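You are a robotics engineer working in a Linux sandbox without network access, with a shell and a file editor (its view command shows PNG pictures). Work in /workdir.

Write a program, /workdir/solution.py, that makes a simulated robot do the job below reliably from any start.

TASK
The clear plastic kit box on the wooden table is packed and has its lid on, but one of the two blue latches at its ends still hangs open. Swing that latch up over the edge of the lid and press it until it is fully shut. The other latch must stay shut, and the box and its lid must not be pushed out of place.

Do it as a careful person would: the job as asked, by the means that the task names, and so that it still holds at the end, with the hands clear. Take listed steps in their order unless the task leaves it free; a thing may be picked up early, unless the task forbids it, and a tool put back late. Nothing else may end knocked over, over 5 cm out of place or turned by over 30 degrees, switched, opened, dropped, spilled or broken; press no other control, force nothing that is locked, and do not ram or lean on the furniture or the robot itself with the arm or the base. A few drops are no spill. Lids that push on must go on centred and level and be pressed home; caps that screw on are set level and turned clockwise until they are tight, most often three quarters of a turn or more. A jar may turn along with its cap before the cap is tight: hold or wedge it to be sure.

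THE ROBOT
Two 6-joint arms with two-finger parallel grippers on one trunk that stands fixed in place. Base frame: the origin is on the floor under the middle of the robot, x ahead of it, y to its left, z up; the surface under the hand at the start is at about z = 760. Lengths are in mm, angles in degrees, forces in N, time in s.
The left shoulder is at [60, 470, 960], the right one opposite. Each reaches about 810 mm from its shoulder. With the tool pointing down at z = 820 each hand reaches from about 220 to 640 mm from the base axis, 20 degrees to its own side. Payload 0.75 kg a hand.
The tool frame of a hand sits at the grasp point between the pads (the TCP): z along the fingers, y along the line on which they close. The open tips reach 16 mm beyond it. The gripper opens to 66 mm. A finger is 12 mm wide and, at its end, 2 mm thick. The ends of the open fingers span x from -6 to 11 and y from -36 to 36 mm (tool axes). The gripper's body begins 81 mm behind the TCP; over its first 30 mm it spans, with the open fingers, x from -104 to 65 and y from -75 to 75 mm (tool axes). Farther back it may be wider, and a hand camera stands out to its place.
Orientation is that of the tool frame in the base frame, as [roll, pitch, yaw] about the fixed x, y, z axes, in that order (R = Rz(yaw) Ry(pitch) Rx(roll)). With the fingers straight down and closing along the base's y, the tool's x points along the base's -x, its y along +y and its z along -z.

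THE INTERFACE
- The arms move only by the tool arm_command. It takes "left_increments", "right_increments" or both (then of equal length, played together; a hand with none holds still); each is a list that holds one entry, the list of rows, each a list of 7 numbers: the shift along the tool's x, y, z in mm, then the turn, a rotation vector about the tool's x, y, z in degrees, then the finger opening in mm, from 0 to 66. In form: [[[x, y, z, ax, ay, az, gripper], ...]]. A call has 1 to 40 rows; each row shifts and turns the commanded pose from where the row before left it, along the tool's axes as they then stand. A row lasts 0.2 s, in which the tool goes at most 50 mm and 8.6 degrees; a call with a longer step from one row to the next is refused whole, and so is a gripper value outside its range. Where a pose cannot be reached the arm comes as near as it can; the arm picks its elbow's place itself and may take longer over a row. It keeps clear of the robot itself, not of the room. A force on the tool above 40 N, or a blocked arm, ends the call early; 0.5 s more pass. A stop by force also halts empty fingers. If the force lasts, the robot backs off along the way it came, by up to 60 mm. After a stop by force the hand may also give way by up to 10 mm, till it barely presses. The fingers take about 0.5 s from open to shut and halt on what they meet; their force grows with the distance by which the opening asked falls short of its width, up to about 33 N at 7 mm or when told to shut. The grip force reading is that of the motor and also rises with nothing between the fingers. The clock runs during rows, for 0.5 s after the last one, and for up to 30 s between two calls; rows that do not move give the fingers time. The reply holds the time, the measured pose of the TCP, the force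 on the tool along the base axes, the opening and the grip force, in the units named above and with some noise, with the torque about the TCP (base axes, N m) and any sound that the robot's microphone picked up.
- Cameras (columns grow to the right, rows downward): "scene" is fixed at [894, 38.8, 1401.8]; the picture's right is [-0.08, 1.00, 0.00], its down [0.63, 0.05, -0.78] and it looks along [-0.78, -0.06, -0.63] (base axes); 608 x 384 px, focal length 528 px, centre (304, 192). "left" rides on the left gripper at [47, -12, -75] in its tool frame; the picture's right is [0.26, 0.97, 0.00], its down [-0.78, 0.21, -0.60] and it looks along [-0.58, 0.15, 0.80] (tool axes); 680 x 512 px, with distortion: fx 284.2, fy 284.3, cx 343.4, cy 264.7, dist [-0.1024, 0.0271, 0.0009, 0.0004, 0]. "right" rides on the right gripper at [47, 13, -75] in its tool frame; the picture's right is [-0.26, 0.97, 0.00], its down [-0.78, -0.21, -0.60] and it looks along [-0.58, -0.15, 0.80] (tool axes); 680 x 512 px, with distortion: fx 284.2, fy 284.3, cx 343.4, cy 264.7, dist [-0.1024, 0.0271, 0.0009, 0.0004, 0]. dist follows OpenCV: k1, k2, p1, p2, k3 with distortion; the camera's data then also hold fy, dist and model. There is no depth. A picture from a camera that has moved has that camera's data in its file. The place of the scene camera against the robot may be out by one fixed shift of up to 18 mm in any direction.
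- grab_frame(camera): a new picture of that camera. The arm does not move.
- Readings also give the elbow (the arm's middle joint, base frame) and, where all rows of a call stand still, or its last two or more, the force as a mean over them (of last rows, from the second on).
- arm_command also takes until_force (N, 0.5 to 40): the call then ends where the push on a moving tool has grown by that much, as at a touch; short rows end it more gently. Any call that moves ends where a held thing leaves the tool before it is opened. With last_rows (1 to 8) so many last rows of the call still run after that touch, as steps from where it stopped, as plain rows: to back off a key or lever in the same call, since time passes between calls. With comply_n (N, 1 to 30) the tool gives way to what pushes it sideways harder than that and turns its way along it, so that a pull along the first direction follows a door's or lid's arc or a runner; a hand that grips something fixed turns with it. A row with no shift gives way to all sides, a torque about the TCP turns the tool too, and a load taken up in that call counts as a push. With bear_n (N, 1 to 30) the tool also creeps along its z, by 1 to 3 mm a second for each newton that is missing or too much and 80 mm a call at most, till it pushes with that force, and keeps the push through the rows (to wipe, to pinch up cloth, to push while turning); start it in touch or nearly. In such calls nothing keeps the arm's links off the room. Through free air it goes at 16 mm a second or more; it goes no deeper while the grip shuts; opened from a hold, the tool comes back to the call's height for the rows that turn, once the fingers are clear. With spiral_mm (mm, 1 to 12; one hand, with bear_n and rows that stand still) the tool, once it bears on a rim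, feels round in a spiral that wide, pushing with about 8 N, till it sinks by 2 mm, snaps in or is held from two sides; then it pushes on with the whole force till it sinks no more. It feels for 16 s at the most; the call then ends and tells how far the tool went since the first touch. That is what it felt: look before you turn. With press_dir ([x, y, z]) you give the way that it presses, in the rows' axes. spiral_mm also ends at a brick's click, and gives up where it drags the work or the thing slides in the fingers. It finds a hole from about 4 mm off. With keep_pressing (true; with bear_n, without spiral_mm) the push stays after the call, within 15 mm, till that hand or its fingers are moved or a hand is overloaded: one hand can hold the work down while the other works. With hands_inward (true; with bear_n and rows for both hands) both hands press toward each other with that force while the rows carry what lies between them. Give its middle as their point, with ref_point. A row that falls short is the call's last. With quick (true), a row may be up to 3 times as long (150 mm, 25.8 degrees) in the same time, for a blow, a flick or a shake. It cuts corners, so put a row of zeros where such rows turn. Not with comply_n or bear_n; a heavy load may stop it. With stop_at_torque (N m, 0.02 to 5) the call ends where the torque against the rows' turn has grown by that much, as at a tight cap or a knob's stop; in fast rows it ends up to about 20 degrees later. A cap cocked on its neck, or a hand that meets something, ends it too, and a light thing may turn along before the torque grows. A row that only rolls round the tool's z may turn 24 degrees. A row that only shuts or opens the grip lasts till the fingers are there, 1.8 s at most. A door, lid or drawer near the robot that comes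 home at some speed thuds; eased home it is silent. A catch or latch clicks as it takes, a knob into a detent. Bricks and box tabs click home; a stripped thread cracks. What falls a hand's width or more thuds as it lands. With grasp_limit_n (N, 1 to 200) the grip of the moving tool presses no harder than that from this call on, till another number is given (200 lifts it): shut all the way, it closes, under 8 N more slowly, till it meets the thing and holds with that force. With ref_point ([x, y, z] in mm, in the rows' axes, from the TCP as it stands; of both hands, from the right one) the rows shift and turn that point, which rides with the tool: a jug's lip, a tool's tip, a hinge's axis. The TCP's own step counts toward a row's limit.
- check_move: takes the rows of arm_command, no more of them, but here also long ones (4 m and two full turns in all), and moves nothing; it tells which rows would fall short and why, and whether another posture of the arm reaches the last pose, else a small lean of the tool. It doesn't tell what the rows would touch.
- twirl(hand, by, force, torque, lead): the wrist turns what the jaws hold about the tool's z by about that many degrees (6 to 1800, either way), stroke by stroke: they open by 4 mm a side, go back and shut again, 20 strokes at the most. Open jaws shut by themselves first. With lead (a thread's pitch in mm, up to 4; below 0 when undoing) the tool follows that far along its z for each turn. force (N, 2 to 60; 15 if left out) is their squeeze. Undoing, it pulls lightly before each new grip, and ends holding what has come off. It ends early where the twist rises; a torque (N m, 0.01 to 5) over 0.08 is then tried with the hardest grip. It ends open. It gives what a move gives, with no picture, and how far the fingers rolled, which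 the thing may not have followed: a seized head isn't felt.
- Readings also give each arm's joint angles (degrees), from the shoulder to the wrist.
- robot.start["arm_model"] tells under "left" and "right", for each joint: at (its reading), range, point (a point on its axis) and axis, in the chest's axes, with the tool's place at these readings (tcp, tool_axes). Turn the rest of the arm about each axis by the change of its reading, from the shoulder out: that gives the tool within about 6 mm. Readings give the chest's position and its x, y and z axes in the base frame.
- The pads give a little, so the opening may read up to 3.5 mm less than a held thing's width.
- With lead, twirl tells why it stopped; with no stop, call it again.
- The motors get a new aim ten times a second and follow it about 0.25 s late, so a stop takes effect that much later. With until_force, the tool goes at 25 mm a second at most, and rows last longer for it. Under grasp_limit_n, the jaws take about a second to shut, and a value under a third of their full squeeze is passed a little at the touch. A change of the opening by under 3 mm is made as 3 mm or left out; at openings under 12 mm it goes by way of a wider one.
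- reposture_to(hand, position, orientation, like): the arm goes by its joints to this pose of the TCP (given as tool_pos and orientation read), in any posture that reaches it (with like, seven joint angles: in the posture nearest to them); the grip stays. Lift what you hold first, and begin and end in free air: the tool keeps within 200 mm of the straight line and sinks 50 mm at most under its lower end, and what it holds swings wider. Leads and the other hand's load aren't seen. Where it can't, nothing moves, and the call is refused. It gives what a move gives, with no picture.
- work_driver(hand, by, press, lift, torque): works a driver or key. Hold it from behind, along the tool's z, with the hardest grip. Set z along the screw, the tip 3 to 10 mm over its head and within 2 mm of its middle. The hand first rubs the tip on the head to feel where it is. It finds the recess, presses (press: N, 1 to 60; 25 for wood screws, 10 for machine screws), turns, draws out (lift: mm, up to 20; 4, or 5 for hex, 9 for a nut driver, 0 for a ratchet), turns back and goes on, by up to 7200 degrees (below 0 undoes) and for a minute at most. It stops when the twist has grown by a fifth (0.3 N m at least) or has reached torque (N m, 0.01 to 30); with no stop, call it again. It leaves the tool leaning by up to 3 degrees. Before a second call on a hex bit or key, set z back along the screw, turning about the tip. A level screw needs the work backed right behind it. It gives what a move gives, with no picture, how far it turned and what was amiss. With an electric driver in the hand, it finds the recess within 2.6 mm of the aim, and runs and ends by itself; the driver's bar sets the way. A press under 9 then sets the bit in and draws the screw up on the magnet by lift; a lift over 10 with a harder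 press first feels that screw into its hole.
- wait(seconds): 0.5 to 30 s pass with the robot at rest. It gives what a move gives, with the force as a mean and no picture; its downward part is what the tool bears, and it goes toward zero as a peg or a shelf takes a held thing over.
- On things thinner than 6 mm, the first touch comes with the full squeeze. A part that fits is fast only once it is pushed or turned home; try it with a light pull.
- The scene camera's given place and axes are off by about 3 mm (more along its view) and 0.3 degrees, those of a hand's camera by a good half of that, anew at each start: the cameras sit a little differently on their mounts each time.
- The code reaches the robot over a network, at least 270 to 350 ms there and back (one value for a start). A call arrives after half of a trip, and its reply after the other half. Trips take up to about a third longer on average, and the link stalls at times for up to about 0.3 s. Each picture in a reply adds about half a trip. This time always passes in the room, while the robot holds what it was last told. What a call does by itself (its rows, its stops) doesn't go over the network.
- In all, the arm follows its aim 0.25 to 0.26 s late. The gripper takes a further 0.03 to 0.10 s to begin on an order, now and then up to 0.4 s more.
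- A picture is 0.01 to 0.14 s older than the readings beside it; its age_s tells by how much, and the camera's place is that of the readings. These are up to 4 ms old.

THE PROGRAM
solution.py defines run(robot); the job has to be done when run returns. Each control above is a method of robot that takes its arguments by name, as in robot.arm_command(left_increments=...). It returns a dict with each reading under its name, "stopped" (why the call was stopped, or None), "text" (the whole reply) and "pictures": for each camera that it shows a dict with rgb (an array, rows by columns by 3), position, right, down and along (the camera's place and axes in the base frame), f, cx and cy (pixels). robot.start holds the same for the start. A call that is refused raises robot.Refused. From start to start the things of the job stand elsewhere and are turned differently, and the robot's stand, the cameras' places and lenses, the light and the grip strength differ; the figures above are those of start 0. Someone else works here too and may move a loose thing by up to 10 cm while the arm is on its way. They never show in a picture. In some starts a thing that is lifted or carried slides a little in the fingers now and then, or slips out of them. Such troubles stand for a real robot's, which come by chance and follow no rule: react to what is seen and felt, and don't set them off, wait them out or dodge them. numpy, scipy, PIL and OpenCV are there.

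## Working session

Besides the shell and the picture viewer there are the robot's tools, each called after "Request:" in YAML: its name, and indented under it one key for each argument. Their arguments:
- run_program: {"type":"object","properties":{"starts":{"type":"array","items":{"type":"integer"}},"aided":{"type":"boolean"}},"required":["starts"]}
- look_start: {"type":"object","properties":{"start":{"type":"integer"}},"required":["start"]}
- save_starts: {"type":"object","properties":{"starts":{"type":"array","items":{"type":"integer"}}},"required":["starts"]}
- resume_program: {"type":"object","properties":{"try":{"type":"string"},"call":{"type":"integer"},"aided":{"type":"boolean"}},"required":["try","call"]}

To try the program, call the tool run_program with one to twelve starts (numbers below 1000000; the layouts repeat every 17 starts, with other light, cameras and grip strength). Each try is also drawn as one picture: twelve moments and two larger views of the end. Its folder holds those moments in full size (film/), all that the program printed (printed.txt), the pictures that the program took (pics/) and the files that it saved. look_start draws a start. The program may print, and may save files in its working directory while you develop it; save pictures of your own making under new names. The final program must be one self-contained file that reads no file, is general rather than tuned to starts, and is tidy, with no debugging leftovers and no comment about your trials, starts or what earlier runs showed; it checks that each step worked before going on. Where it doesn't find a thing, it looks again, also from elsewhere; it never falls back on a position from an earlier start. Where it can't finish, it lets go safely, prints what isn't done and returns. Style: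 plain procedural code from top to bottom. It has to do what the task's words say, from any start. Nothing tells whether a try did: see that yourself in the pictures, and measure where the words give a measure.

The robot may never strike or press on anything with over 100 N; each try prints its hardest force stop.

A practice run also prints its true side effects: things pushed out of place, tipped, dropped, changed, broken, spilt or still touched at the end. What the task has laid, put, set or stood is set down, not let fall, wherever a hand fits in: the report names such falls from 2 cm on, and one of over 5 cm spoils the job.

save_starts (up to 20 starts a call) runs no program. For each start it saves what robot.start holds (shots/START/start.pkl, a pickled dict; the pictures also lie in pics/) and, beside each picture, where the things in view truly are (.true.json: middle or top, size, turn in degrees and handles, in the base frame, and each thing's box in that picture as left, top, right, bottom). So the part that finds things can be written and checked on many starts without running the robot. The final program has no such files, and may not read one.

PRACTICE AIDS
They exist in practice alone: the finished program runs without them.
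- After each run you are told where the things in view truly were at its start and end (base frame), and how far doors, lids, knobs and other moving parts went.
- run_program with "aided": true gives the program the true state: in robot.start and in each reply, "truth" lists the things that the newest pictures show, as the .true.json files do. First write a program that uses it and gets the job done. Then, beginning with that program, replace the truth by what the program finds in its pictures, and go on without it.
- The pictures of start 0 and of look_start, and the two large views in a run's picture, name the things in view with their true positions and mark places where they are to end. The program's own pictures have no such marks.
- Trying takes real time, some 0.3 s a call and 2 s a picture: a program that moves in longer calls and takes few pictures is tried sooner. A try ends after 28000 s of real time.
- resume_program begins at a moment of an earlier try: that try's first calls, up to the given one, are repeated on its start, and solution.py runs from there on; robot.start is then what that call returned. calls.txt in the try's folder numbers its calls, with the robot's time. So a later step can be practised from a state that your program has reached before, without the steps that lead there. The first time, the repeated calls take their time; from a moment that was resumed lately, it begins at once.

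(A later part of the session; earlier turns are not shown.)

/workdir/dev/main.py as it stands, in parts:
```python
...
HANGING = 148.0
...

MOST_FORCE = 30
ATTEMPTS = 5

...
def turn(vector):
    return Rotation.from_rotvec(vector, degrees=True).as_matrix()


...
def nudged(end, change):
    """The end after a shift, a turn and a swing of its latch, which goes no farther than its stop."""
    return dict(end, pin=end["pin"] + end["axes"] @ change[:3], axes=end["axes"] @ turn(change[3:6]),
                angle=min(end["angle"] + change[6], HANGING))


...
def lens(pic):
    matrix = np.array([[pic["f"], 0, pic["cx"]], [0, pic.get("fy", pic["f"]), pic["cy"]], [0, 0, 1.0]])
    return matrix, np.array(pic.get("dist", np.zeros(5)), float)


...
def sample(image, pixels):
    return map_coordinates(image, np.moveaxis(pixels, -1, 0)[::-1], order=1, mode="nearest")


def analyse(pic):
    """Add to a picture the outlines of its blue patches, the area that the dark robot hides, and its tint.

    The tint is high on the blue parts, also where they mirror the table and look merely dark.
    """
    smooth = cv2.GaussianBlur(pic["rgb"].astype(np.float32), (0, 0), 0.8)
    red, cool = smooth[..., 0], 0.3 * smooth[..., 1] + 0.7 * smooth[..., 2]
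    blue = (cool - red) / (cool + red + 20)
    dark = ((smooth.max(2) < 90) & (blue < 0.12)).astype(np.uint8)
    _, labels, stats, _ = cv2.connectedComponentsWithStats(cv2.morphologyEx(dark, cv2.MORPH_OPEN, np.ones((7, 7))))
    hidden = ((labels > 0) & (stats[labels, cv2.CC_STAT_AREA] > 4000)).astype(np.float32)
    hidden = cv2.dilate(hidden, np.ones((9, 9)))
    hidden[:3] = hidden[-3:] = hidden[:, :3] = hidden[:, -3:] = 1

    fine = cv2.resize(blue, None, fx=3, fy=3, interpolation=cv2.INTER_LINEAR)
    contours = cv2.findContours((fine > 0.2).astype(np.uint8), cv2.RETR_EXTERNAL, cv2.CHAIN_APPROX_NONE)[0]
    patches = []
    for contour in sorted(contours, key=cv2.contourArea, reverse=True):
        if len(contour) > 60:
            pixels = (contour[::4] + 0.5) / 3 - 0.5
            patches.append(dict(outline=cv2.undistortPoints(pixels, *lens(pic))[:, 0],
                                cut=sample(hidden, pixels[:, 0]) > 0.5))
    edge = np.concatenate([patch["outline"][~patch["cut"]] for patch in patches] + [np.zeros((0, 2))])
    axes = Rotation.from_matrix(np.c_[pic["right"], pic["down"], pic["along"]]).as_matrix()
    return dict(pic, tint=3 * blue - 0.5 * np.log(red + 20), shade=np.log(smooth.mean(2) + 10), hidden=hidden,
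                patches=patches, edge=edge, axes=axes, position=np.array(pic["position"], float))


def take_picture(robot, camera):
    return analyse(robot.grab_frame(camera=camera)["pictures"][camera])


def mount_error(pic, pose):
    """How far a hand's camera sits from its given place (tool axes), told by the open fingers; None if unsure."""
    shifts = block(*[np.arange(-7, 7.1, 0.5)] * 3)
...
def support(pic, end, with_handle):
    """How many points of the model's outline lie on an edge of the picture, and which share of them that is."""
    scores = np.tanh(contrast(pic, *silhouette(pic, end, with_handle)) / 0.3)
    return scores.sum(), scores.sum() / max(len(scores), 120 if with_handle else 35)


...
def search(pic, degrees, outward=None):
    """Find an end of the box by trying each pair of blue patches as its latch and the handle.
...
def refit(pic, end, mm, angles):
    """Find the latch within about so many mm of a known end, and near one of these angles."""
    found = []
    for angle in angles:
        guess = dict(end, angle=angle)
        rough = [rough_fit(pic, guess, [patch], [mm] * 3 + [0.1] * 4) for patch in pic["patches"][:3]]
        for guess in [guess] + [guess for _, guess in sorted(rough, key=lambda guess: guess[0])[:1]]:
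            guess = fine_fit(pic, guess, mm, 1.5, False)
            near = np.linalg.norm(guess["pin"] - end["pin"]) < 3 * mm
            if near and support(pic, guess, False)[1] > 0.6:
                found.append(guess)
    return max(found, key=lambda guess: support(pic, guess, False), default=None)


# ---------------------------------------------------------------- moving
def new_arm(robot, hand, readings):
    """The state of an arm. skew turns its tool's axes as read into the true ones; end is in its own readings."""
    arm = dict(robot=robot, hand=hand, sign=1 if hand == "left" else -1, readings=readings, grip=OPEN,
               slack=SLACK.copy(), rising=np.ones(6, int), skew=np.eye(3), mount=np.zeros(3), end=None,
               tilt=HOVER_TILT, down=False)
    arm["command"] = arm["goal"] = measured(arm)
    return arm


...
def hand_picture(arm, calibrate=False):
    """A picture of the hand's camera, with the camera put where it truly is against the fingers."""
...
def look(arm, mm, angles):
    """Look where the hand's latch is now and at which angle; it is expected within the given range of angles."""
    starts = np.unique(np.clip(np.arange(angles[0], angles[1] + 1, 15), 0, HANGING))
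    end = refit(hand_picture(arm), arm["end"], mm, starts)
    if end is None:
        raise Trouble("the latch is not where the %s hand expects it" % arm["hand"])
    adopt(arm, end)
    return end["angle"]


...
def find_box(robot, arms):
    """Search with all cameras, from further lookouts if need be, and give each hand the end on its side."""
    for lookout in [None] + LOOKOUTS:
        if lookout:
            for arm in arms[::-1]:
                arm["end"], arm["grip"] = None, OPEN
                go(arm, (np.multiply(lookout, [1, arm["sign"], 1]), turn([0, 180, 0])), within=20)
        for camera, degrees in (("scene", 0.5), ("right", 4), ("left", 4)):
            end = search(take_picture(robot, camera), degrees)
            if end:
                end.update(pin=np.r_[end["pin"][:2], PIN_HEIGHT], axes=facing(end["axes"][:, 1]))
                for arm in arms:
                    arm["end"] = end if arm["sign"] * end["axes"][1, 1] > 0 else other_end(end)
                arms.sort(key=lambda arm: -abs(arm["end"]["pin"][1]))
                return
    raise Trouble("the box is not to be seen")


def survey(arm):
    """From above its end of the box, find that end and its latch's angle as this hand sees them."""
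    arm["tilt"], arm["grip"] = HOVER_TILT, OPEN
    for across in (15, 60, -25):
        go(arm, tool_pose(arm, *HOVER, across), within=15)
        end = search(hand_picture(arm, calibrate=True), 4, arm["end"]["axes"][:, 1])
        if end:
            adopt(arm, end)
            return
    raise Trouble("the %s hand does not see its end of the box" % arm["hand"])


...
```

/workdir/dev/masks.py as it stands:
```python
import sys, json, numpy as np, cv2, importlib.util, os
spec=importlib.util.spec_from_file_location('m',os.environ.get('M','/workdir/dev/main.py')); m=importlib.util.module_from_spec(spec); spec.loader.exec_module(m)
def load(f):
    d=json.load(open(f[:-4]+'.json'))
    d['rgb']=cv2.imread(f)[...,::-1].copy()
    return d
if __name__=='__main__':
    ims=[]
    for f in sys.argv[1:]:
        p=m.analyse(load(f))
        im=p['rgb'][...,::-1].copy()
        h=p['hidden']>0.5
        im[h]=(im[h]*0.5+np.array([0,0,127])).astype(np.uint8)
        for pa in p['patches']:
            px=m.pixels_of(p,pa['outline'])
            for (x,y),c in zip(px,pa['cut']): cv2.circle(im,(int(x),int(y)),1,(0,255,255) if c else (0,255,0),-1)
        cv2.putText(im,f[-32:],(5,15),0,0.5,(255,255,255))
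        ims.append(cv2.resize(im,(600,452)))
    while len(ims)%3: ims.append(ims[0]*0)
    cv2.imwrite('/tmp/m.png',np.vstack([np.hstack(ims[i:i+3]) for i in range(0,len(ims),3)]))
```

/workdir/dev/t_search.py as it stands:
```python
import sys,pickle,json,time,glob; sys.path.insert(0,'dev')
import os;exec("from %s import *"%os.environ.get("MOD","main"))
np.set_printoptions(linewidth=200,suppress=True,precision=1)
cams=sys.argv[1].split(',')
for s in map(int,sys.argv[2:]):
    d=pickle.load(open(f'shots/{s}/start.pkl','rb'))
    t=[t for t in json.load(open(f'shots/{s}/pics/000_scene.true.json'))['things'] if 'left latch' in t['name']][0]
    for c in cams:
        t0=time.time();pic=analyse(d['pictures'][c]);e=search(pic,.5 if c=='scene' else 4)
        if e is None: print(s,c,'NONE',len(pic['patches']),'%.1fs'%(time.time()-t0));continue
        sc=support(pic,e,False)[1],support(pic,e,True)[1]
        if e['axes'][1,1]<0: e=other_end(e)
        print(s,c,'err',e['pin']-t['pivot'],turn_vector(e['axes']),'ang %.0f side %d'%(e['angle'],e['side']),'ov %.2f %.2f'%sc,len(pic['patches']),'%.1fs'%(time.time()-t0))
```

View /tmp/m.png

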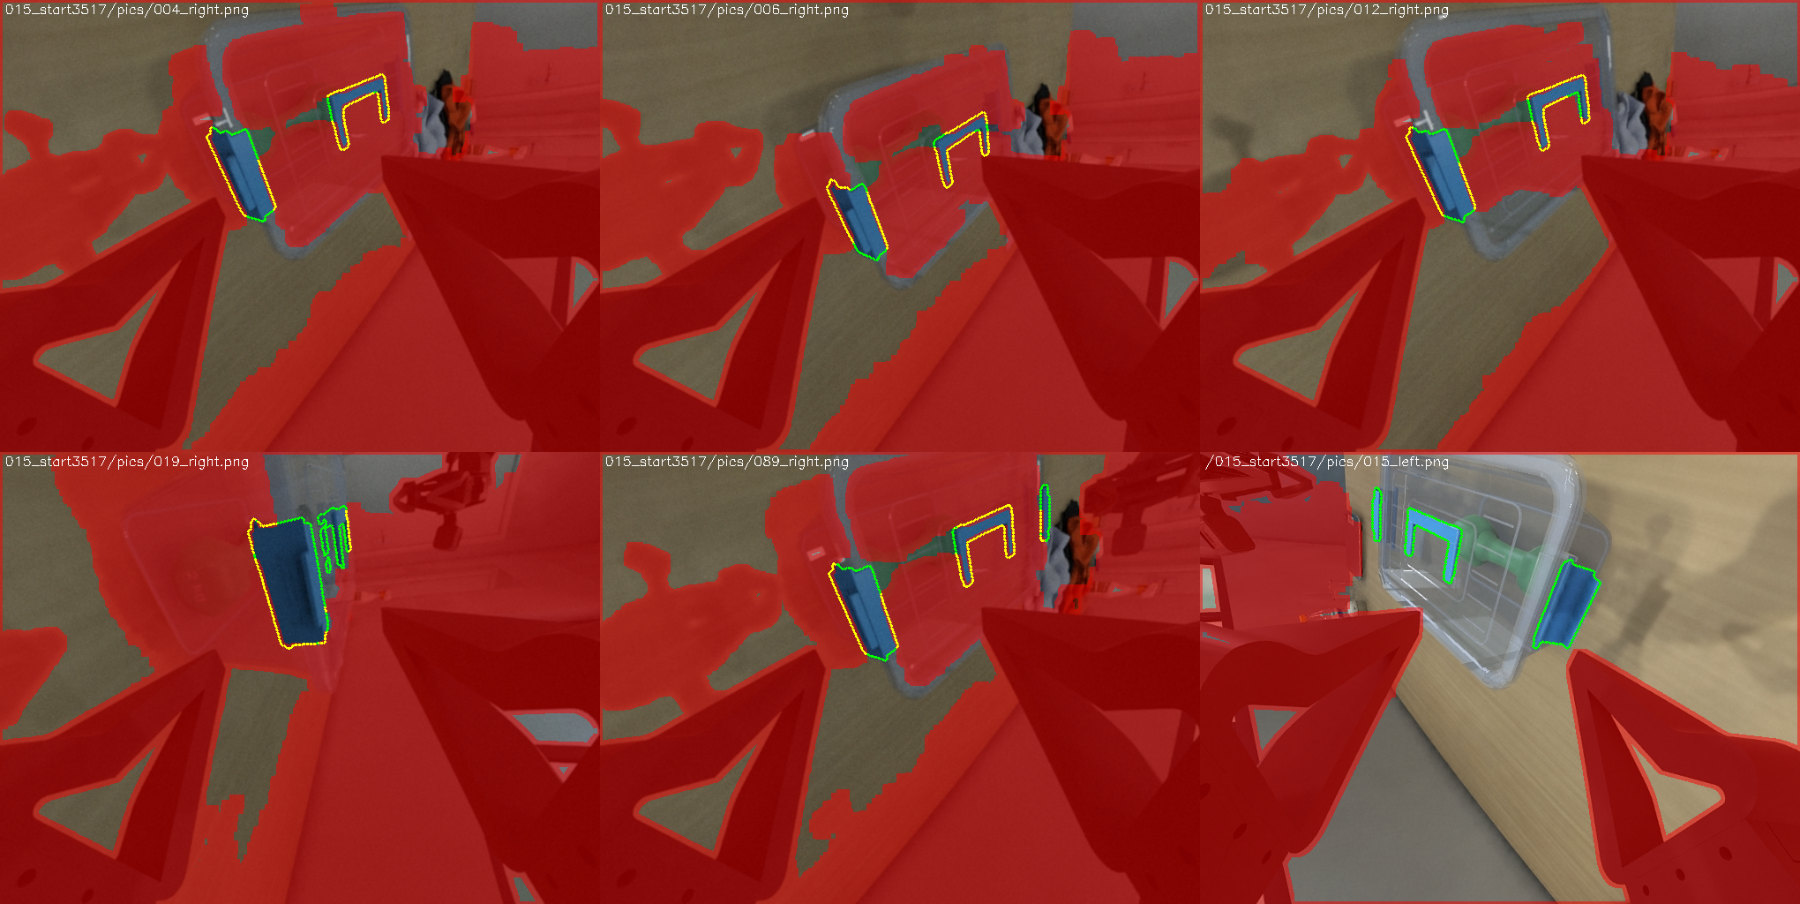

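```bash
cd /workdir; ls runs | tr '\n' ' '; nproc; cat > dev/bright.py <<'E'
import glob, numpy as np, cv2, sys
from collections import defaultdict
sys.path.insert(0,'dev')
rows=[]
for d in sorted(glob.glob('runs/*_start*')):
    if int(d.split('/')[1][:3])<12: continue
    for cam in ('left','right','scene'):
        out=[]
        for f in sorted(glob.glob(d+'/pics/*_%s.png'%cam)):
            rgb=cv2.imread(f)[...,::-1].astype(np.float32)
            s=cv2.GaussianBlur(rgb,(0,0),0.8); v=s.max(2)
            red,cool=s[...,0],0.3*s[...,1]+0.7*s[...,2]
            blue=(cool-red)/(cool+red+20)
            b=v[blue>0.25]
            out.append((np.percentile(v,10),np.percentile(v,50),np.percentile(v,90),np.percentile(v,98),np.percentile(b,90) if len(b)>20 else 0, np.median(blue[blue>0.2]) if len(b)>20 else 0))
        out=np.array(out)
        if len(out): print(d[5:],cam,len(out),'p90',out[:,2].min().round(),out[:,2].max().round(),'p98',out[:,3].min().round(),out[:,3].max().round(),'blueV',out[:,4].min().round(),out[:,4].max().round(),'blue %.2f %.2f'%(out[:,5].min(),out[:,5].max()))
E
python dev/bright.py
```

```text
002_start4 003_start4 004_start14 004_start3 005_start4 006_start4 008_start4 009_start0 009_start12 009_start3 009_start9 010_start0 010_start12 010_start3 010_start9 011_start1 011_start2 011_start5 011_start6 011_start7 011_start9 012_start10 012_start8 012_start9 013_start100 013_start101 013_start102 013_start103 013_start104 013_start105 013_start106 013_start107 013_start108 014_start109 014_start110 014_start111 014_start112 014_start113 014_start114 014_start115 014_start116 015_start12007 015_start131071 015_start2029 015_start25013 015_start270001 015_start3517 015_start4861 015_start48611 015_start524287 015_start7333 015_start777781 015_start90121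 x010_start0 x010_start12 x010_start3 x010_start9 2
012_start10 left 19 p90 167.0 208.0 p98 203.0 254.0 blueV 0.0 255.0 blue 0.00 0.37
012_start10 right 11 p90 203.0 228.0 p98 224.0 254.0 blueV 250.0 255.0 blue 0.27 0.43
012_start10 scene 4 p90 201.0 204.0 p98 237.0 238.0 blueV 254.0 254.0 blue 0.33 0.34
012_start8 left 19 p90 176.0 208.0 p98 183.0 247.0 blueV 131.0 254.0 blue 0.26 0.40
012_start8 right 12 p90 190.0 224.0 p98 200.0 247.0 blueV 242.0 255.0 blue 0.32 0.41
012_start8 scene 5 p90 182.0 188.0 p98 199.0 206.0 blueV 243.0 244.0 blue 0.36 0.37
012_start9 left 19 p90 143.0 170.0 p98 175.0 211.0 blueV 121.0 234.0 blue 0.29 0.42
012_start9 right 12 p90 156.0 186.0 p98 171.0 228.0 blueV 215.0 254.0 blue 0.38 0.44
012_start9 scene 5 p90 177.0 180.0 p98 208.0 226.0 blueV 238.0 243.0 blue 0.36 0.39
013_start100 left 8 p90 112.0 135.0 p98 136.0 148.0 blueV 0.0 170.0 blue 0.00 0.39
013_start100 right 4 p90 161.0 175.0 p98 167.0 193.0 blueV 211.0 231.0 blue 0.33 0.39
013_start100 scene 2 p90 189.0 189.0 p98 205.0 205.0 blueV 253.0 253.0 blue 0.39 0.39
013_start101 left 8 p90 137.0 165.0 p98 168.0 189.0 blueV 0.0 189.0 blue 0.00 0.37
013_start101 right 4 p90 197.0 205.0 p98 211.0 219.0 blueV 240.0 255.0 blue 0.31 0.34
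013_start101 scene 2 p90 158.0 158.0 p98 173.0 173.0 blueV 194.0 194.0 blue 0.38 0.39
013_start102 left 8 p90 168.0 199.0 p98 183.0 224.0 blueV 0.0 227.0 blue 0.00 0.37
013_start102 right 4 p90 168.0 186.0 p98 178.0 205.0 blueV 230.0 246.0 blue 0.33 0.39
013_start102 scene 2 p90 191.0 191.0 p98 218.0 218.0 blueV 239.0 239.0 blue 0.36 0.36
013_start103 left 8 p90 155.0 178.0 p98 182.0 228.0 blueV 107.0 246.0 blue 0.24 0.41
013_start103 right 4 p90 154.0 167.0 p98 164.0 192.0 blueV 216.0 228.0 blue 0.37 0.41
013_start103 scene 2 p90 177.0 177.0 p98 213.0 213.0 blueV 241.0 241.0 blue 0.39 0.39
013_start104 left 8 p90 148.0 174.0 p98 173.0 227.0 blueV 159.0 221.0 blue 0.27 0.40
013_start104 right 4 p90 178.0 219.0 p98 201.0 254.0 blueV 242.0 255.0 blue 0.35 0.45
013_start104 scene 2 p90 237.0 237.0 p98 254.0 254.0 blueV 255.0 255.0 blue 0.30 0.30
013_start105 left 8 p90 166.0 181.0 p98 182.0 234.0 blueV 0.0 211.0 blue 0.00 0.37
013_start105 right 4 p90 169.0 196.0 p98 193.0 208.0 blueV 226.0 245.0 blue 0.34 0.36
013_start105 scene 2 p90 177.0 177.0 p98 204.0 204.0 blueV 254.0 254.0 blue 0.41 0.41
013_start106 left 8 p90 118.0 136.0 p98 146.0 198.0 blueV 119.0 196.0 blue 0.32 0.43
013_start106 right 4 p90 139.0 152.0 p98 161.0 173.0 blueV 195.0 203.0 blue 0.36 0.38
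013_start106 scene 2 p90 166.0 166.0 p98 179.0 179.0 blueV 210.0 210.0 blue 0.40 0.41
013_start107 left 8 p90 156.0 184.0 p98 187.0 254.0 blueV 155.0 253.0 blue 0.30 0.42
013_start107 right 4 p90 157.0 175.0 p98 169.0 191.0 blueV 204.0 226.0 blue 0.34 0.38
013_start107 scene 2 p90 168.0 168.0 p98 192.0 192.0 blueV 239.0 239.0 blue 0.43 0.43
013_start108 left 8 p90 147.0 175.0 p98 172.0 213.0 blueV 159.0 222.0 blue 0.29 0.41
013_start108 right 4 p90 143.0 175.0 p98 157.0 199.0 blueV 209.0 251.0 blue 0.38 0.43
013_start108 scene 2 p90 171.0 171.0 p98 208.0 209.0 blueV 247.0 248.0 blue 0.41 0.41
014_start109 left 8 p90 142.0 175.0 p98 172.0 211.0 blueV 0.0 234.0 blue 0.00 0.39
014_start109 right 4 p90 156.0 173.0 p98 177.0 206.0 blueV 212.0 233.0 blue 0.35 0.41
014_start109 scene 2 p90 194.0 194.0 p98 241.0 241.0 blueV 253.0 253.0 blue 0.36 0.36
014_start110 left 8 p90 142.0 167.0 p98 166.0 219.0 blueV 0.0 226.0 blue 0.00 0.42
014_start110 right 4 p90 133.0 153.0 p98 149.0 186.0 blueV 193.0 233.0 blue 0.39 0.44
014_start110 scene 2 p90 174.0 174.0 p98 183.0 183.0 blueV 223.0 223.0 blue 0.40 0.40
014_start111 left 8 p90 143.0 189.0 p98 181.0 235.0 blueV 124.0 236.0 blue 0.29 0.42
014_start111 right 4 p90 174.0 198.0 p98 208.0 249.0 blueV 179.0 219.0 blue 0.29 0.33
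014_start111 scene 2 p90 171.0 171.0 p98 219.0 219.0 blueV 219.0 219.0 blue 0.41 0.41
014_start112 left 8 p90 134.0 162.0 p98 155.0 208.0 blueV 142.0 201.0 blue 0.28 0.41
014_start112 right 4 p90 169.0 210.0 p98 193.0 235.0 blueV 221.0 255.0 blue 0.35 0.43
014_start112 scene 2 p90 182.0 182.0 p98 205.0 205.0 blueV 237.0 237.0 blue 0.39 0.39
014_start113 left 8 p90 162.0 202.0 p98 200.0 238.0 blueV 147.0 244.0 blue 0.27 0.39
014_start113 right 4 p90 172.0 183.0 p98 184.0 202.0 blueV 220.0 236.0 blue 0.33 0.40
014_start113 scene 2 p90 184.0 184.0 p98 212.0 212.0 blueV 235.0 235.0 blue 0.38 0.38
014_start114 left 8 p90 152.0 194.0 p98 179.0 220.0 blueV 149.0 249.0 blue 0.25 0.41
014_start114 right 4 p90 173.0 192.0 p98 192.0 223.0 blueV 234.0 255.0 blue 0.34 0.42
014_start114 scene 2 p90 182.0 182.0 p98 228.0 228.0 blueV 254.0 254.0 blue 0.36 0.36
014_start115 left 8 p90 153.0 176.0 p98 192.0 217.0 blueV 124.0 237.0 blue 0.29 0.42
014_start115 right 4 p90 160.0 177.0 p98 201.0 226.0 blueV 224.0 245.0 blue 0.38 0.43
014_start115 scene 2 p90 169.0 169.0 p98 207.0 207.0 blueV 234.0 234.0 blue 0.37 0.37
014_start116 left 8 p90 152.0 172.0 p98 177.0 220.0 blueV 147.0 240.0 blue 0.29 0.42
014_start116 right 4 p90 144.0 160.0 p98 162.0 191.0 blueV 196.0 222.0 blue 0.35 0.46
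014_start116 scene 2 p90 165.0 165.0 p98 207.0 207.0 blueV 241.0 241.0 blue 0.41 0.41
015_start12007 left 8 p90 163.0 200.0 p98 195.0 229.0 blueV 125.0 233.0 blue 0.25 0.36
015_start12007 right 4 p90 156.0 177.0 p98 167.0 187.0 blueV 200.0 225.0 blue 0.35 0.42
015_start12007 scene 2 p90 205.0 205.0 p98 238.0 238.0 blueV 235.0 235.0 blue 0.34 0.34
015_start131071 left 8 p90 147.0 179.0 p98 169.0 218.0 blueV 0.0 246.0 blue 0.00 0.42
015_start131071 right 4 p90 141.0 155.0 p98 152.0 178.0 blueV 201.0 219.0 blue 0.37 0.43
015_start131071 scene 2 p90 180.0 180.0 p98 207.0 207.0 blueV 254.0 254.0 blue 0.38 0.38
015_start2029 left 8 p90 172.0 199.0 p98 195.0 237.0 blueV 139.0 247.0 blue 0.29 0.44
015_start2029 right 4 p90 187.0 193.0 p98 205.0 217.0 blueV 249.0 255.0 blue 0.33 0.42
015_start2029 scene 2 p90 181.0 181.0 p98 196.0 196.0 blueV 237.0 237.0 blue 0.35 0.35
015_start25013 left 8 p90 145.0 162.0 p98 157.0 223.0 blueV 0.0 226.0 blue 0.00 0.41
015_start25013 right 4 p90 160.0 183.0 p98 183.0 221.0 blueV 235.0 255.0 blue 0.39 0.45
015_start25013 scene 2 p90 163.0 163.0 p98 187.0 187.0 blueV 204.0 205.0 blue 0.39 0.39
015_start270001 left 8 p90 161.0 197.0 p98 183.0 239.0 blueV 0.0 246.0 blue 0.00 0.38
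015_start270001 right 4 p90 197.0 218.0 p98 211.0 248.0 blueV 252.0 255.0 blue 0.32 0.43
015_start270001 scene 2 p90 219.0 219.0 p98 239.0 239.0 blueV 255.0 255.0 blue 0.34 0.34
015_start3517 left 9 p90 139.0 172.0 p98 158.0 230.0 blueV 126.0 224.0 blue 0.28 0.41
015_start3517 right 20 p90 94.0 112.0 p98 100.0 134.0 blueV 127.0 153.0 blue 0.33 0.40
015_start3517 scene 6 p90 161.0 165.0 p98 178.0 181.0 blueV 219.0 222.0 blue 0.39 0.40
015_start4861 left 8 p90 138.0 171.0 p98 170.0 218.0 blueV 0.0 209.0 blue 0.00 0.39
015_start4861 right 4 p90 151.0 165.0 p98 170.0 189.0 blueV 202.0 224.0 blue 0.36 0.41
015_start4861 scene 2 p90 127.0 127.0 p98 155.0 155.0 blueV 161.0 161.0 blue 0.38 0.38
015_start48611 left 8 p90 149.0 187.0 p98 194.0 241.0 blueV 127.0 254.0 blue 0.26 0.42
015_start48611 right 4 p90 177.0 209.0 p98 190.0 232.0 blueV 226.0 255.0 blue 0.35 0.42
015_start48611 scene 2 p90 170.0 170.0 p98 211.0 211.0 blueV 249.0 249.0 blue 0.37 0.37
015_start524287 left 8 p90 147.0 169.0 p98 175.0 227.0 blueV 133.0 217.0 blue 0.23 0.40
015_start524287 right 4 p90 163.0 179.0 p98 183.0 198.0 blueV 220.0 243.0 blue 0.35 0.41
015_start524287 scene 2 p90 186.0 186.0 p98 202.0 202.0 blueV 239.0 239.0 blue 0.38 0.38
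015_start7333 left 8 p90 134.0 166.0 p98 168.0 195.0 blueV 143.0 221.0 blue 0.29 0.42
015_start7333 right 4 p90 151.0 173.0 p98 191.0 205.0 blueV 224.0 255.0 blue 0.39 0.45
015_start7333 scene 2 p90 171.0 171.0 p98 218.0 218.0 blueV 241.0 241.0 blue 0.36 0.36
015_start777781 left 8 p90 176.0 199.0 p98 195.0 236.0 blueV 0.0 248.0 blue 0.00 0.39
015_start777781 right 4 p90 179.0 189.0 p98 193.0 206.0 blueV 238.0 250.0 blue 0.34 0.41
015_start777781 scene 2 p90 184.0 184.0 p98 194.0 194.0 blueV 237.0 237.0 blue 0.39 0.39
015_start90121 left 8 p90 151.0 174.0 p98 165.0 196.0 blueV 136.0 192.0 blue 0.27 0.37
015_start90121 right 4 p90 130.0 151.0 p98 141.0 171.0 blueV 169.0 193.0 blue 0.34 0.43
015_start90121 scene 2 p90 162.0 162.0 p98 173.0 173.0 blueV 209.0 209.0 blue 0.36 0.36Traceback (most recent call last):
  File "/workdir/dev/bright.py", line 6, in <module>
    if int(d.split('/')[1][:3])<12: continue
       ~~~^^^^^^^^^^^^^^^^^^^^^
ValueError: invalid literal for int() with base 10: 'x01'
```

```bash
cd /workdir; cat dev/wrap.py; ls dev; ls runs/*/log.pkl; ls shots | tr '\n' ' '
```

```text
# ======== development wrapper
import pickle
np.set_printoptions(linewidth=200,suppress=True,precision=1)
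LOG=[];TR={};LAST={}
class Spy:
    def __init__(s,r): s.r=r;s.start=r.start;s.Refused=r.Refused;s.note(r.start)
    def note(s,r):
        for t in r.get('truth',[]) or []: TR[t['name']]=t
    def grab_frame(s,**k):
        r=s.r.grab_frame(**k);s.note(r);LAST['pic']=(k['camera'],r);return r
    def arm_command(s,**k):
        r=s.r.arm_command(**k);s.note(r)
        extra=[l for l in r['text'].split('\n') if not l.startswith(('left','right','chest','t:','stops so'))]
        if extra: print('   >>',extra)
        return r
    def __getattr__(s,n): return getattr(s.r,n)
def rep(tag,arm,pic=False):
    e=arm['end'];t=TR.get('table box %s latch'%arm['hand'],{});r=arm['readings'];h=arm['hand']
    p,A=measured(arm);tip=(p+arm['skew']@A@tip_offset(arm)-e['pin'])@e['axes'];ov=''
    if pic:
        c,rr=LAST['pic'];P=dict(rr['pictures'][c]);Q=analyse(P);S=arm['skew']
        ax=S@Q['axes'];P.update(right=ax[:,0],down=ax[:,1],along=ax[:,2],position=p+S@(Q['position']+A@arm['mount']-p));Q=analyse(P)
        ov='q %.2f %.2f'%(support(Q,e,False)[1],support(Q,e,True)[1])
        LOG.append((tag,h,dict(e),P,t.get('now')))
    print('%5.1f'%r['t'],h[0].upper(),tag.ljust(7),'tip',tip,'pin',e['pin'],turn_vector(arm['skew'])[:2],'yaw %.1f'%turn_vector(e['axes'] if h=='left' else e['axes']@turn([0,0,180]))[2],'ang %.0f'%e['angle'],ov,'| true',t.get('now'),t.get('pivot'),'F',np.round(r[h+'_contact_force']),arm['mount'] if tag=='survey' else '')
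def wrap(name,pic,tagf=None):
    f=globals()[name]
    def g(arm,*a,**k):
        try: return f(arm,*a,**k)
        finally: rep(tagf(a) if tagf else name,arm,pic)
    globals()[name]=g
wrap('survey',True);wrap('look',True);wrap('brace',False);wrap('push',False,lambda a:'push%.0f'%a[1])
_ls=learn_slack
def learn_slack(arm):
    _ls(arm);print('      slack',np.round(arm['slack'],2).tolist())
_fo=follow
def follow(arm,wp,mm):
    _fo(arm,wp,mm)
    if arm['grip']==0 and mm==2:
        g=((wp[-1][0]+arm['skew']@wp[-1][1]@tip_offset(arm)-arm['end']['pin'])@arm['end']['axes'])[1]
        print('(%.0f %.1f)'%(g,tip_place(arm)[0]-g),end=' ' if tip_place(arm)[0]-g<=3 else '\n')
wrap('withdraw',False)
_run=run
def run(robot):
    try: _run(Spy(robot))
    finally: pickle.dump(LOG,open('log.pkl','wb'))
a3.py
a4.py
a5.py
base.py
bright.py
bundle.py
core.py
dbg.py
e1.py
e2.py
e3.py
e4.py
e5.py
exp.py
f1.py
f2.py
f3.py
f4.py
f5.py
faults.py
fitlib.py
kin.py
main.py
main_v1.py
main_v2.py
masks.py
mont.py
ov.py
ov2.py
t_low.py
t_mask.py
t_search.py
t_tip.py
wrap.py
runs/002_start4/log.pkl
runs/003_start4/log.pkl
runs/004_start14/log.pkl
runs/004_start3/log.pkl
runs/005_start4/log.pkl
runs/006_start4/log.pkl
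runs/008_start4/log.pkl
runs/009_start0/log.pkl
runs/009_start12/log.pkl
runs/009_start3/log.pkl
runs/009_start9/log.pkl
runs/010_start0/log.pkl
runs/010_start12/log.pkl
runs/010_start3/log.pkl
runs/010_start9/log.pkl
runs/011_start1/log.pkl
runs/011_start2/log.pkl
runs/011_start5/log.pkl
runs/011_start6/log.pkl
runs/011_start7/log.pkl
runs/011_start9/log.pkl
runs/012_start10/log.pkl
runs/012_start8/log.pkl
runs/012_start9/log.pkl
runs/x010_start0/log.pkl
runs/x010_start12/log.pkl
runs/x010_start3/log.pkl
runs/x010_start9/log.pkl
0 1 10 11 12 13 14 15 16 17 18 19 2 20 21 22 23 24 25 26 27 28 29 3 30 31 32 33 34 35 36 4 5 6 7 8 9 
```

```bash
cd /workdir; cp dev/main.py dev/main_v3.py; cat > dev/cast.py <<'E'
import glob, numpy as np, cv2, sys
rows=[]
for d in sorted(glob.glob('runs/0*_start*'))+sorted(glob.glob('shots/*')):
    for cam in ('left','right','scene'):
        fs=sorted(glob.glob(d+'/pics/000_%s.png'%cam))
        for f in fs:
            rgb=cv2.imread(f)[...,::-1].astype(np.float32)
            s=cv2.GaussianBlur(rgb,(0,0),0.8); v=s.max(2)
            red,cool=s[...,0],0.3*s[...,1]+0.7*s[...,2]
            blue=(cool-red)/(cool+red+1)
            t=(blue<-0.07)&(v>np.percentile(v,50))&(v<250)
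            noise=np.median(np.abs(rgb-s)[t]) if t.sum() else 0
            rows.append((d.split('start')[-1].split('/')[-1],cam,np.percentile(v,90),np.median(blue[t]),np.median(s[...,1][t]/np.sqrt(s[...,0][t]*s[...,2][t]+1)),noise))
rows=list({r[:2]:r for r in rows}.values())
for cam in ('left','right','scene'):
    a=np.array([r[2:] for r in rows if r[1]==cam])
    print(cam,len(a));print(np.round(np.percentile(a,[0,5,50,95,100],axis=0),3))
E
python dev/cast.py
```

```text
left 66
[[ 1.35137e+02 -2.09000e-01  1.02600e+00  3.48000e-01]
 [ 1.47892e+02 -1.93000e-01  1.03800e+00  3.91000e-01]
 [ 1.72292e+02 -1.49000e-01  1.06100e+00  5.54000e-01]
 [ 2.06613e+02 -1.13000e-01  1.08300e+00  1.00100e+00]
 [ 2.22779e+02 -1.02000e-01  1.09500e+00  1.07200e+00]]
right 66
[[ 9.54620e+01 -2.25000e-01  1.02900e+00  3.28000e-01]
 [ 1.39327e+02 -1.80000e-01  1.03700e+00  3.62000e-01]
 [ 1.72611e+02 -1.45000e-01  1.06500e+00  5.29000e-01]
 [ 2.14202e+02 -1.05000e-01  1.08700e+00  1.02000e+00]
 [ 2.31135e+02 -8.50000e-02  1.10100e+00  1.10200e+00]]
scene 66
[[ 1.27354e+02 -2.19000e-01  9.91000e-01  4.68000e-01]
 [ 1.38186e+02 -1.95000e-01  1.02400e+00  4.97000e-01]
 [ 1.79910e+02 -1.51000e-01  1.05800e+00  7.85000e-01]
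 [ 2.16267e+02 -1.09000e-01  1.08600e+00  1.16800e+00]
 [ 2.37138e+02 -7.70000e-02  1.09400e+00  1.28000e+00]]
```

```bash
cd /workdir; python - <<'E'
s=open('dev/main.py').read()
s=s.replace('''    smooth = cv2.GaussianBlur(pic["rgb"].astype(np.float32), (0, 0), 0.8)
''','''    smooth = cv2.GaussianBlur(pic["rgb"].astype(np.float32), (0, 0), 0.8)
    smooth *= BRIGHTNESS / max(np.percentile(smooth.max(2), 90), 20)
''')
s=s.replace('''MOST_FORCE = 30
''','''# Each picture is scaled so that a tenth of it is brighter than this.
BRIGHTNESS = 170.0

MOST_FORCE = 30
''')
open('dev/main.py','w').write(s)
E
cat > dev/t_light.py <<'E'
import sys,pickle,glob,os,time; sys.path.insert(0,'dev')
exec("from %s import *"%sys.argv[1])
np.set_printoptions(linewidth=200,suppress=True,precision=1)
rng=np.random.default_rng(0)
items=[]
for f in sorted(glob.glob('runs/01[12]_*/log.pkl')):
    items+=[(f.split('/')[1],i)+tuple(x) for i,x in enumerate(pickle.load(open(f,'rb')))]
step=int(os.environ.get('STEP',1))
for cond in sys.argv[2:]:
    gain,cast,noise,blur=map(float,cond.split(','))
    bad=[];errs=[];n=0;rng=np.random.default_rng(0)
    for run,i,tag,h,e,P,true in items[::step]:
        rgb=P['rgb'].astype(np.float32)
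        if blur: rgb=cv2.GaussianBlur(rgb,(0,0),blur)
        rgb=np.clip(rgb*gain*[1-cast,1,1+cast]+noise*rng.standard_normal(rgb.shape),0,255).astype(np.uint8)
        pic=analyse(dict(P,rgb=rgb))
        if tag=='survey': g=search(pic,4,e['axes'][:,1])
        else:
            pr=nudged(e,np.r_[rng.normal(0,1.5,3),0,0,0,0])
            g=refit(pic,pr,4,np.unique(np.clip(np.round(e['angle']+np.array([-15,0,15])+rng.normal(0,4)),0,HANGING)))
        n+=1
        if g is None: bad.append((run,i,tag,h[0],None));continue
        d=np.linalg.norm(g['pin']-e['pin']);a=abs(g['angle']-e['angle']);errs.append((d,a))
        if d>(8 if tag=='survey' else 5) or a>12: bad.append((run,i,tag,h[0],round(d,1),round(g['angle']),round(e['angle'])))
    print(sys.argv[1],cond,'n',n,'bad',len(bad),'median',np.median(errs,0),'p95',np.percentile(errs,95,axis=0),bad[:8],flush=True)
E
export OMP_NUM_THREADS=1; (STEP=2 timeout 560 python dev/t_light.py main_v3 1,0,0,0 0.5,0,2,0 1,0.1,0,0 1,-0.1,0,0 > /tmp/a.txt &  STEP=2 timeout 560 python dev/t_light.py main 1,0,0,0 0.5,0,2,0 1,0.1,0,0 1,-0.1,0,0  > /tmp/b.txt; wait); cat /tmp/a.txt /tmp/b.txt
```

```text
main_v3 1,0,0,0 n 65 bad 1 median [0.1 0.1] p95 [1.4 1.7] [('012_start10', 12, 'look', 'l', np.float64(6.4), 109, 101)]
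main_v3 0.5,0,2,0 n 65 bad 33 median [0.9 0.7] p95 [7.1 5.4] [('011_start1', 0, 'survey', 'r', None), ('011_start1', 2, 'look', 'r', None), ('011_start1', 6, 'look', 'l', None), ('011_start1', 8, 'survey', 'r', None), ('011_start2', 0, 'survey', 'r', None), ('011_start2', 8, 'survey', 'r', None), ('011_start5', 0, 'survey', 'r', None), ('011_start5', 6, 'look', 'l', np.float64(7.0), 101, 103)]
main_v3 1,0.1,0,0 n 65 bad 4 median [0.3 0.2] p95 [1.8 2.4] [('011_start2', 0, 'survey', 'r', None), ('011_start9', 0, 'survey', 'r', None), ('012_start10', 0, 'survey', 'r', None), ('012_start8', 0, 'survey', 'r', None)]
main_v3 1,-0.1,0,0 n 65 bad 1 median [0.2 0.2] p95 [1.9 2.7] [('011_start6', 8, 'survey', 'r', None)]
main 1,0,0,0 n 65 bad 0 median [0.1 0.1] p95 [1.4 1.7] []
main 0.5,0,2,0 n 65 bad 0 median [0.1 0.2] p95 [1.4 1.7] []
main 1,0.1,0,0 n 65 bad 4 median [0.3 0.3] p95 [1.9 2.8] [('011_start2', 0, 'survey', 'r', None), ('011_start9', 0, 'survey', 'r', None), ('012_start10', 0, 'survey', 'r', None), ('012_start8', 0, 'survey', 'r', None)]
main 1,-0.1,0,0 n 65 bad 1 median [0.2 0.2] p95 [1.9 2.9] [('011_start6', 8, 'survey', 'r', None)]
```

```bash
cd /workdir; cat > /tmp/x.py <<'E'
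import sys,pickle,json,numpy as np,cv2
sys.path.insert(0,'dev')
out=[]
for run,i,cast in [('011_start2',0,.1),('011_start9',0,.1),('012_start10',0,.1),('012_start8',0,.1),('011_start6',8,-.1),('011_start6',8,0)]:
    tag,h,e,P,true=pickle.load(open(f'runs/{run}/log.pkl','rb'))[i]
    rgb=np.clip(P['rgb']*np.array([1-cast,1,1+cast]),0,255).astype(np.uint8)
    f=f'/tmp/c_{run}_{i}_{cast}.png';cv2.imwrite(f,rgb[...,::-1]);out.append(f)
    json.dump({k:(np.array(v).tolist() if not isinstance(v,str) else v) for k,v in P.items() if k!='rgb'},open(f[:-4]+'.json','w'))
print(' '.join(out))
E
python dev/masks.py $(python /tmp/x.py)
```

```text
(no output)
```

View /tmp/m.png

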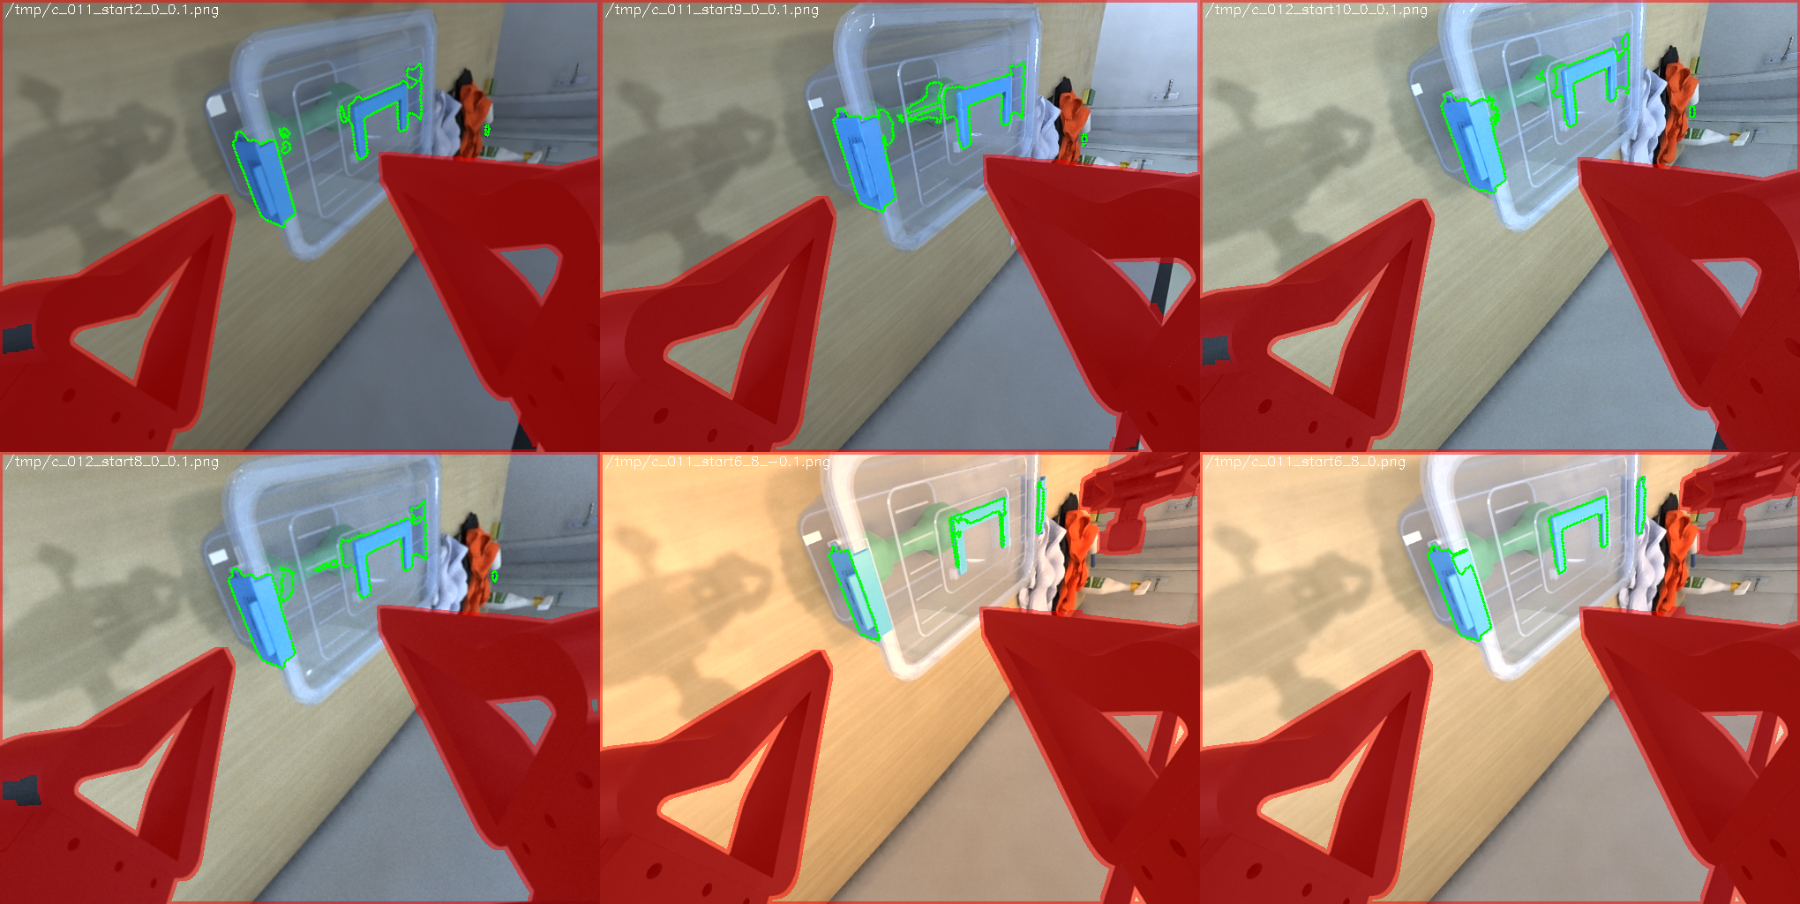

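```bash
cd /workdir; python - <<'E'
s=open('dev/main.py').read()
old=s[s.index('def analyse(pic):'):s.index('def take_picture')]
new='''def analyse(pic):
    """Add to a picture how blue it is, the area that the dark robot hides, and its tint.

    The tint is high on the blue parts, also where they mirror the table and look merely dark.
    """
    smooth = cv2.GaussianBlur(pic["rgb"].astype(np.float32), (0, 0), 0.8)
    smooth *= BRIGHTNESS / max(np.percentile(smooth.max(2), 90), 20)
    red, cool = smooth[..., 0], 0.3 * smooth[..., 1] + 0.7 * smooth[..., 2]
    blue = (cool - red) / (cool + red + 20)
    dark = ((smooth.max(2) < 90) & (blue < 0.12)).astype(np.uint8)
    _, labels, stats, _ = cv2.connectedComponentsWithStats(cv2.morphologyEx(dark, cv2.MORPH_OPEN, np.ones((7, 7))))
    hidden = ((labels > 0) & (stats[labels, cv2.CC_STAT_AREA] > 4000)).astype(np.float32)
    hidden = cv2.dilate(hidden, np.ones((9, 9)))
    hidden[:3] = hidden[-3:] = hidden[:, :3] = hidden[:, -3:] = 1
    axes = Rotation.from_matrix(np.c_[pic["right"], pic["down"], pic["along"]]).as_matrix()
    return dict(pic, blue=blue, tint=3 * blue - 0.5 * np.log(red + 20), shade=np.log(smooth.mean(2) + 10),
                hidden=hidden, axes=axes, position=np.array(pic["position"], float))


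def outlined(pic, limit):
    """Add to a picture the outlines of its patches that are bluer than the limit."""
    fine = cv2.resize(pic["blue"], None, fx=3, fy=3, interpolation=cv2.INTER_LINEAR)
    contours = cv2.findContours((fine > limit).astype(np.uint8), cv2.RETR_EXTERNAL, cv2.CHAIN_APPROX_NONE)[0]
    patches = []
    for contour in sorted(contours, key=cv2.contourArea, reverse=True):
        if len(contour) > 60:
            pixels = (contour[::4] + 0.5) / 3 - 0.5
            patches.append(dict(outline=cv2.undistortPoints(pixels, *lens(pic))[:, 0],
                                cut=sample(pic["hidden"], pixels[:, 0]) > 0.5))
    edge = np.concatenate([patch["outline"][~patch["cut"]] for patch in patches] + [np.zeros((0, 2))])
    return dict(pic, patches=patches, edge=edge)


'''
s=s.replace(old,new)
s=s.replace('''# Each picture is scaled so that a tenth of it is brighter than this.
BRIGHTNESS = 170.0
''','''# Each picture is scaled so that a tenth of it is brighter than BRIGHTNESS. As the cameras have
# colour casts, several limits of what counts as blue are tried in turn.
BRIGHTNESS = 170.0
BLUE_LIMITS = (0.2, 0.28, 0.13)
''')
s=s.replace('''    return max(found, key=lambda guess: support(pic, guess, False), default=None)

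''','''    return max(found, key=lambda guess: support(pic, guess, False), default=None)


def in_any_light(find, pic, *hints):
    """Try a search or a refit with one limit of blueness after the other."""
    for limit in BLUE_LIMITS:
        end = find(outlined(pic, limit), *hints)
        if end:
            return end
    return None

''')
s=s.replace('refit(hand_picture(arm), arm["end"], mm, starts)','in_any_light(refit, hand_picture(arm), arm["end"], mm, starts)')
s=s.replace('search(take_picture(robot, camera), degrees)','in_any_light(search, take_picture(robot, camera), degrees)')
s=s.replace('search(hand_picture(arm, calibrate=True), 4,','in_any_light(search, hand_picture(arm, calibrate=True), 4,')
open('dev/main.py','w').write(s)
t=open('dev/t_light.py').read()
t=t.replace("g=search(pic,4,","g=in_any_light(search,pic,4,").replace("g=refit(pic,pr","g=in_any_light(refit,pic,pr").replace("round(d,1)","round(float(d),1)")
open('dev/t_light.py','w').write(t)
t=open('dev/masks.py').read()
t=t.replace("p=m.analyse(load(f))","p=m.outlined(m.analyse(load(f)),float(os.environ.get('L',0.2)))")
open('dev/masks.py','w').write(t)
t=open('dev/t_search.py').read()
t=t.replace("pic=analyse(d['pictures'][c]);e=search(pic,","pic=outlined(analyse(d['pictures'][c]),.2);e=in_any_light(search,pic,")
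open('dev/t_search.py','w').write(t)
E
diff dev/main_v3.py dev/main.py | grep '^>' | head -80
export OMP_NUM_THREADS=1; (timeout 570 python dev/t_light.py main 1,0,0,0 1,0.1,0,0 1.3,0,0,0 1.2,0.06,0,0.8 > /tmp/a.txt &  timeout 570 python dev/t_light.py main 0.4,0,3,0.7 1,-0.1,0,0 1.2,-0.06,0,0 0.6,0.08,2,0 > /tmp/b.txt; wait); cat /tmp/a.txt /tmp/b.txt
```

```text
> # Each picture is scaled so that a tenth of it is brighter than BRIGHTNESS. As the cameras have
> # colour casts, several limits of what counts as blue are tried in turn.
> BRIGHTNESS = 170.0
> BLUE_LIMITS = (0.2, 0.28, 0.13)
> 
>     """Add to a picture how blue it is, the area that the dark robot hides, and its tint.
>     smooth *= BRIGHTNESS / max(np.percentile(smooth.max(2), 90), 20)
>     axes = Rotation.from_matrix(np.c_[pic["right"], pic["down"], pic["along"]]).as_matrix()
>     return dict(pic, blue=blue, tint=3 * blue - 0.5 * np.log(red + 20), shade=np.log(smooth.mean(2) + 10),
>                 hidden=hidden, axes=axes, position=np.array(pic["position"], float))
> 
> def outlined(pic, limit):
>     """Add to a picture the outlines of its patches that are bluer than the limit."""
>     fine = cv2.resize(pic["blue"], None, fx=3, fy=3, interpolation=cv2.INTER_LINEAR)
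>     contours = cv2.findContours((fine > limit).astype(np.uint8), cv2.RETR_EXTERNAL, cv2.CHAIN_APPROX_NONE)[0]
>                                 cut=sample(pic["hidden"], pixels[:, 0]) > 0.5))
>     return dict(pic, patches=patches, edge=edge)
> def in_any_light(find, pic, *hints):
>     """Try a search or a refit with one limit of blueness after the other."""
>     for limit in BLUE_LIMITS:
>         end = find(outlined(pic, limit), *hints)
>         if end:
>             return end
>     return None
> 
> 
>     end = in_any_light(refit, hand_picture(arm), arm["end"], mm, starts)
>             end = in_any_light(search, take_picture(robot, camera), degrees)
>         end = in_any_light(search, hand_picture(arm, calibrate=True), 4, arm["end"]["axes"][:, 1])
main 1,0,0,0 n 130 bad 0 median [0.1 0.1] p95 [1.3 2. ] []
main 1,0.1,0,0 n 130 bad 0 median [0.3 0.2] p95 [1.7 2.7] []
main 1.3,0,0,0 n 130 bad 3 median [0.2 0.3] p95 [1.3 2. ] [('012_start10', 14, 'look', 'l', None), ('012_start10', 19, 'look', 'l', None), ('012_start10', 20, 'look', 'l', None)]
main 0.4,0,3,0.7 n 130 bad 0 median [0.3 0.3] p95 [1.3 2. ] []
main 1,-0.1,0,0 n 130 bad 0 median [0.2 0.1] p95 [1.6 2.5] []
main 1.2,-0.06,0,0 n 130 bad 0 median [0.1 0.1] p95 [1.  2.1] []
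```

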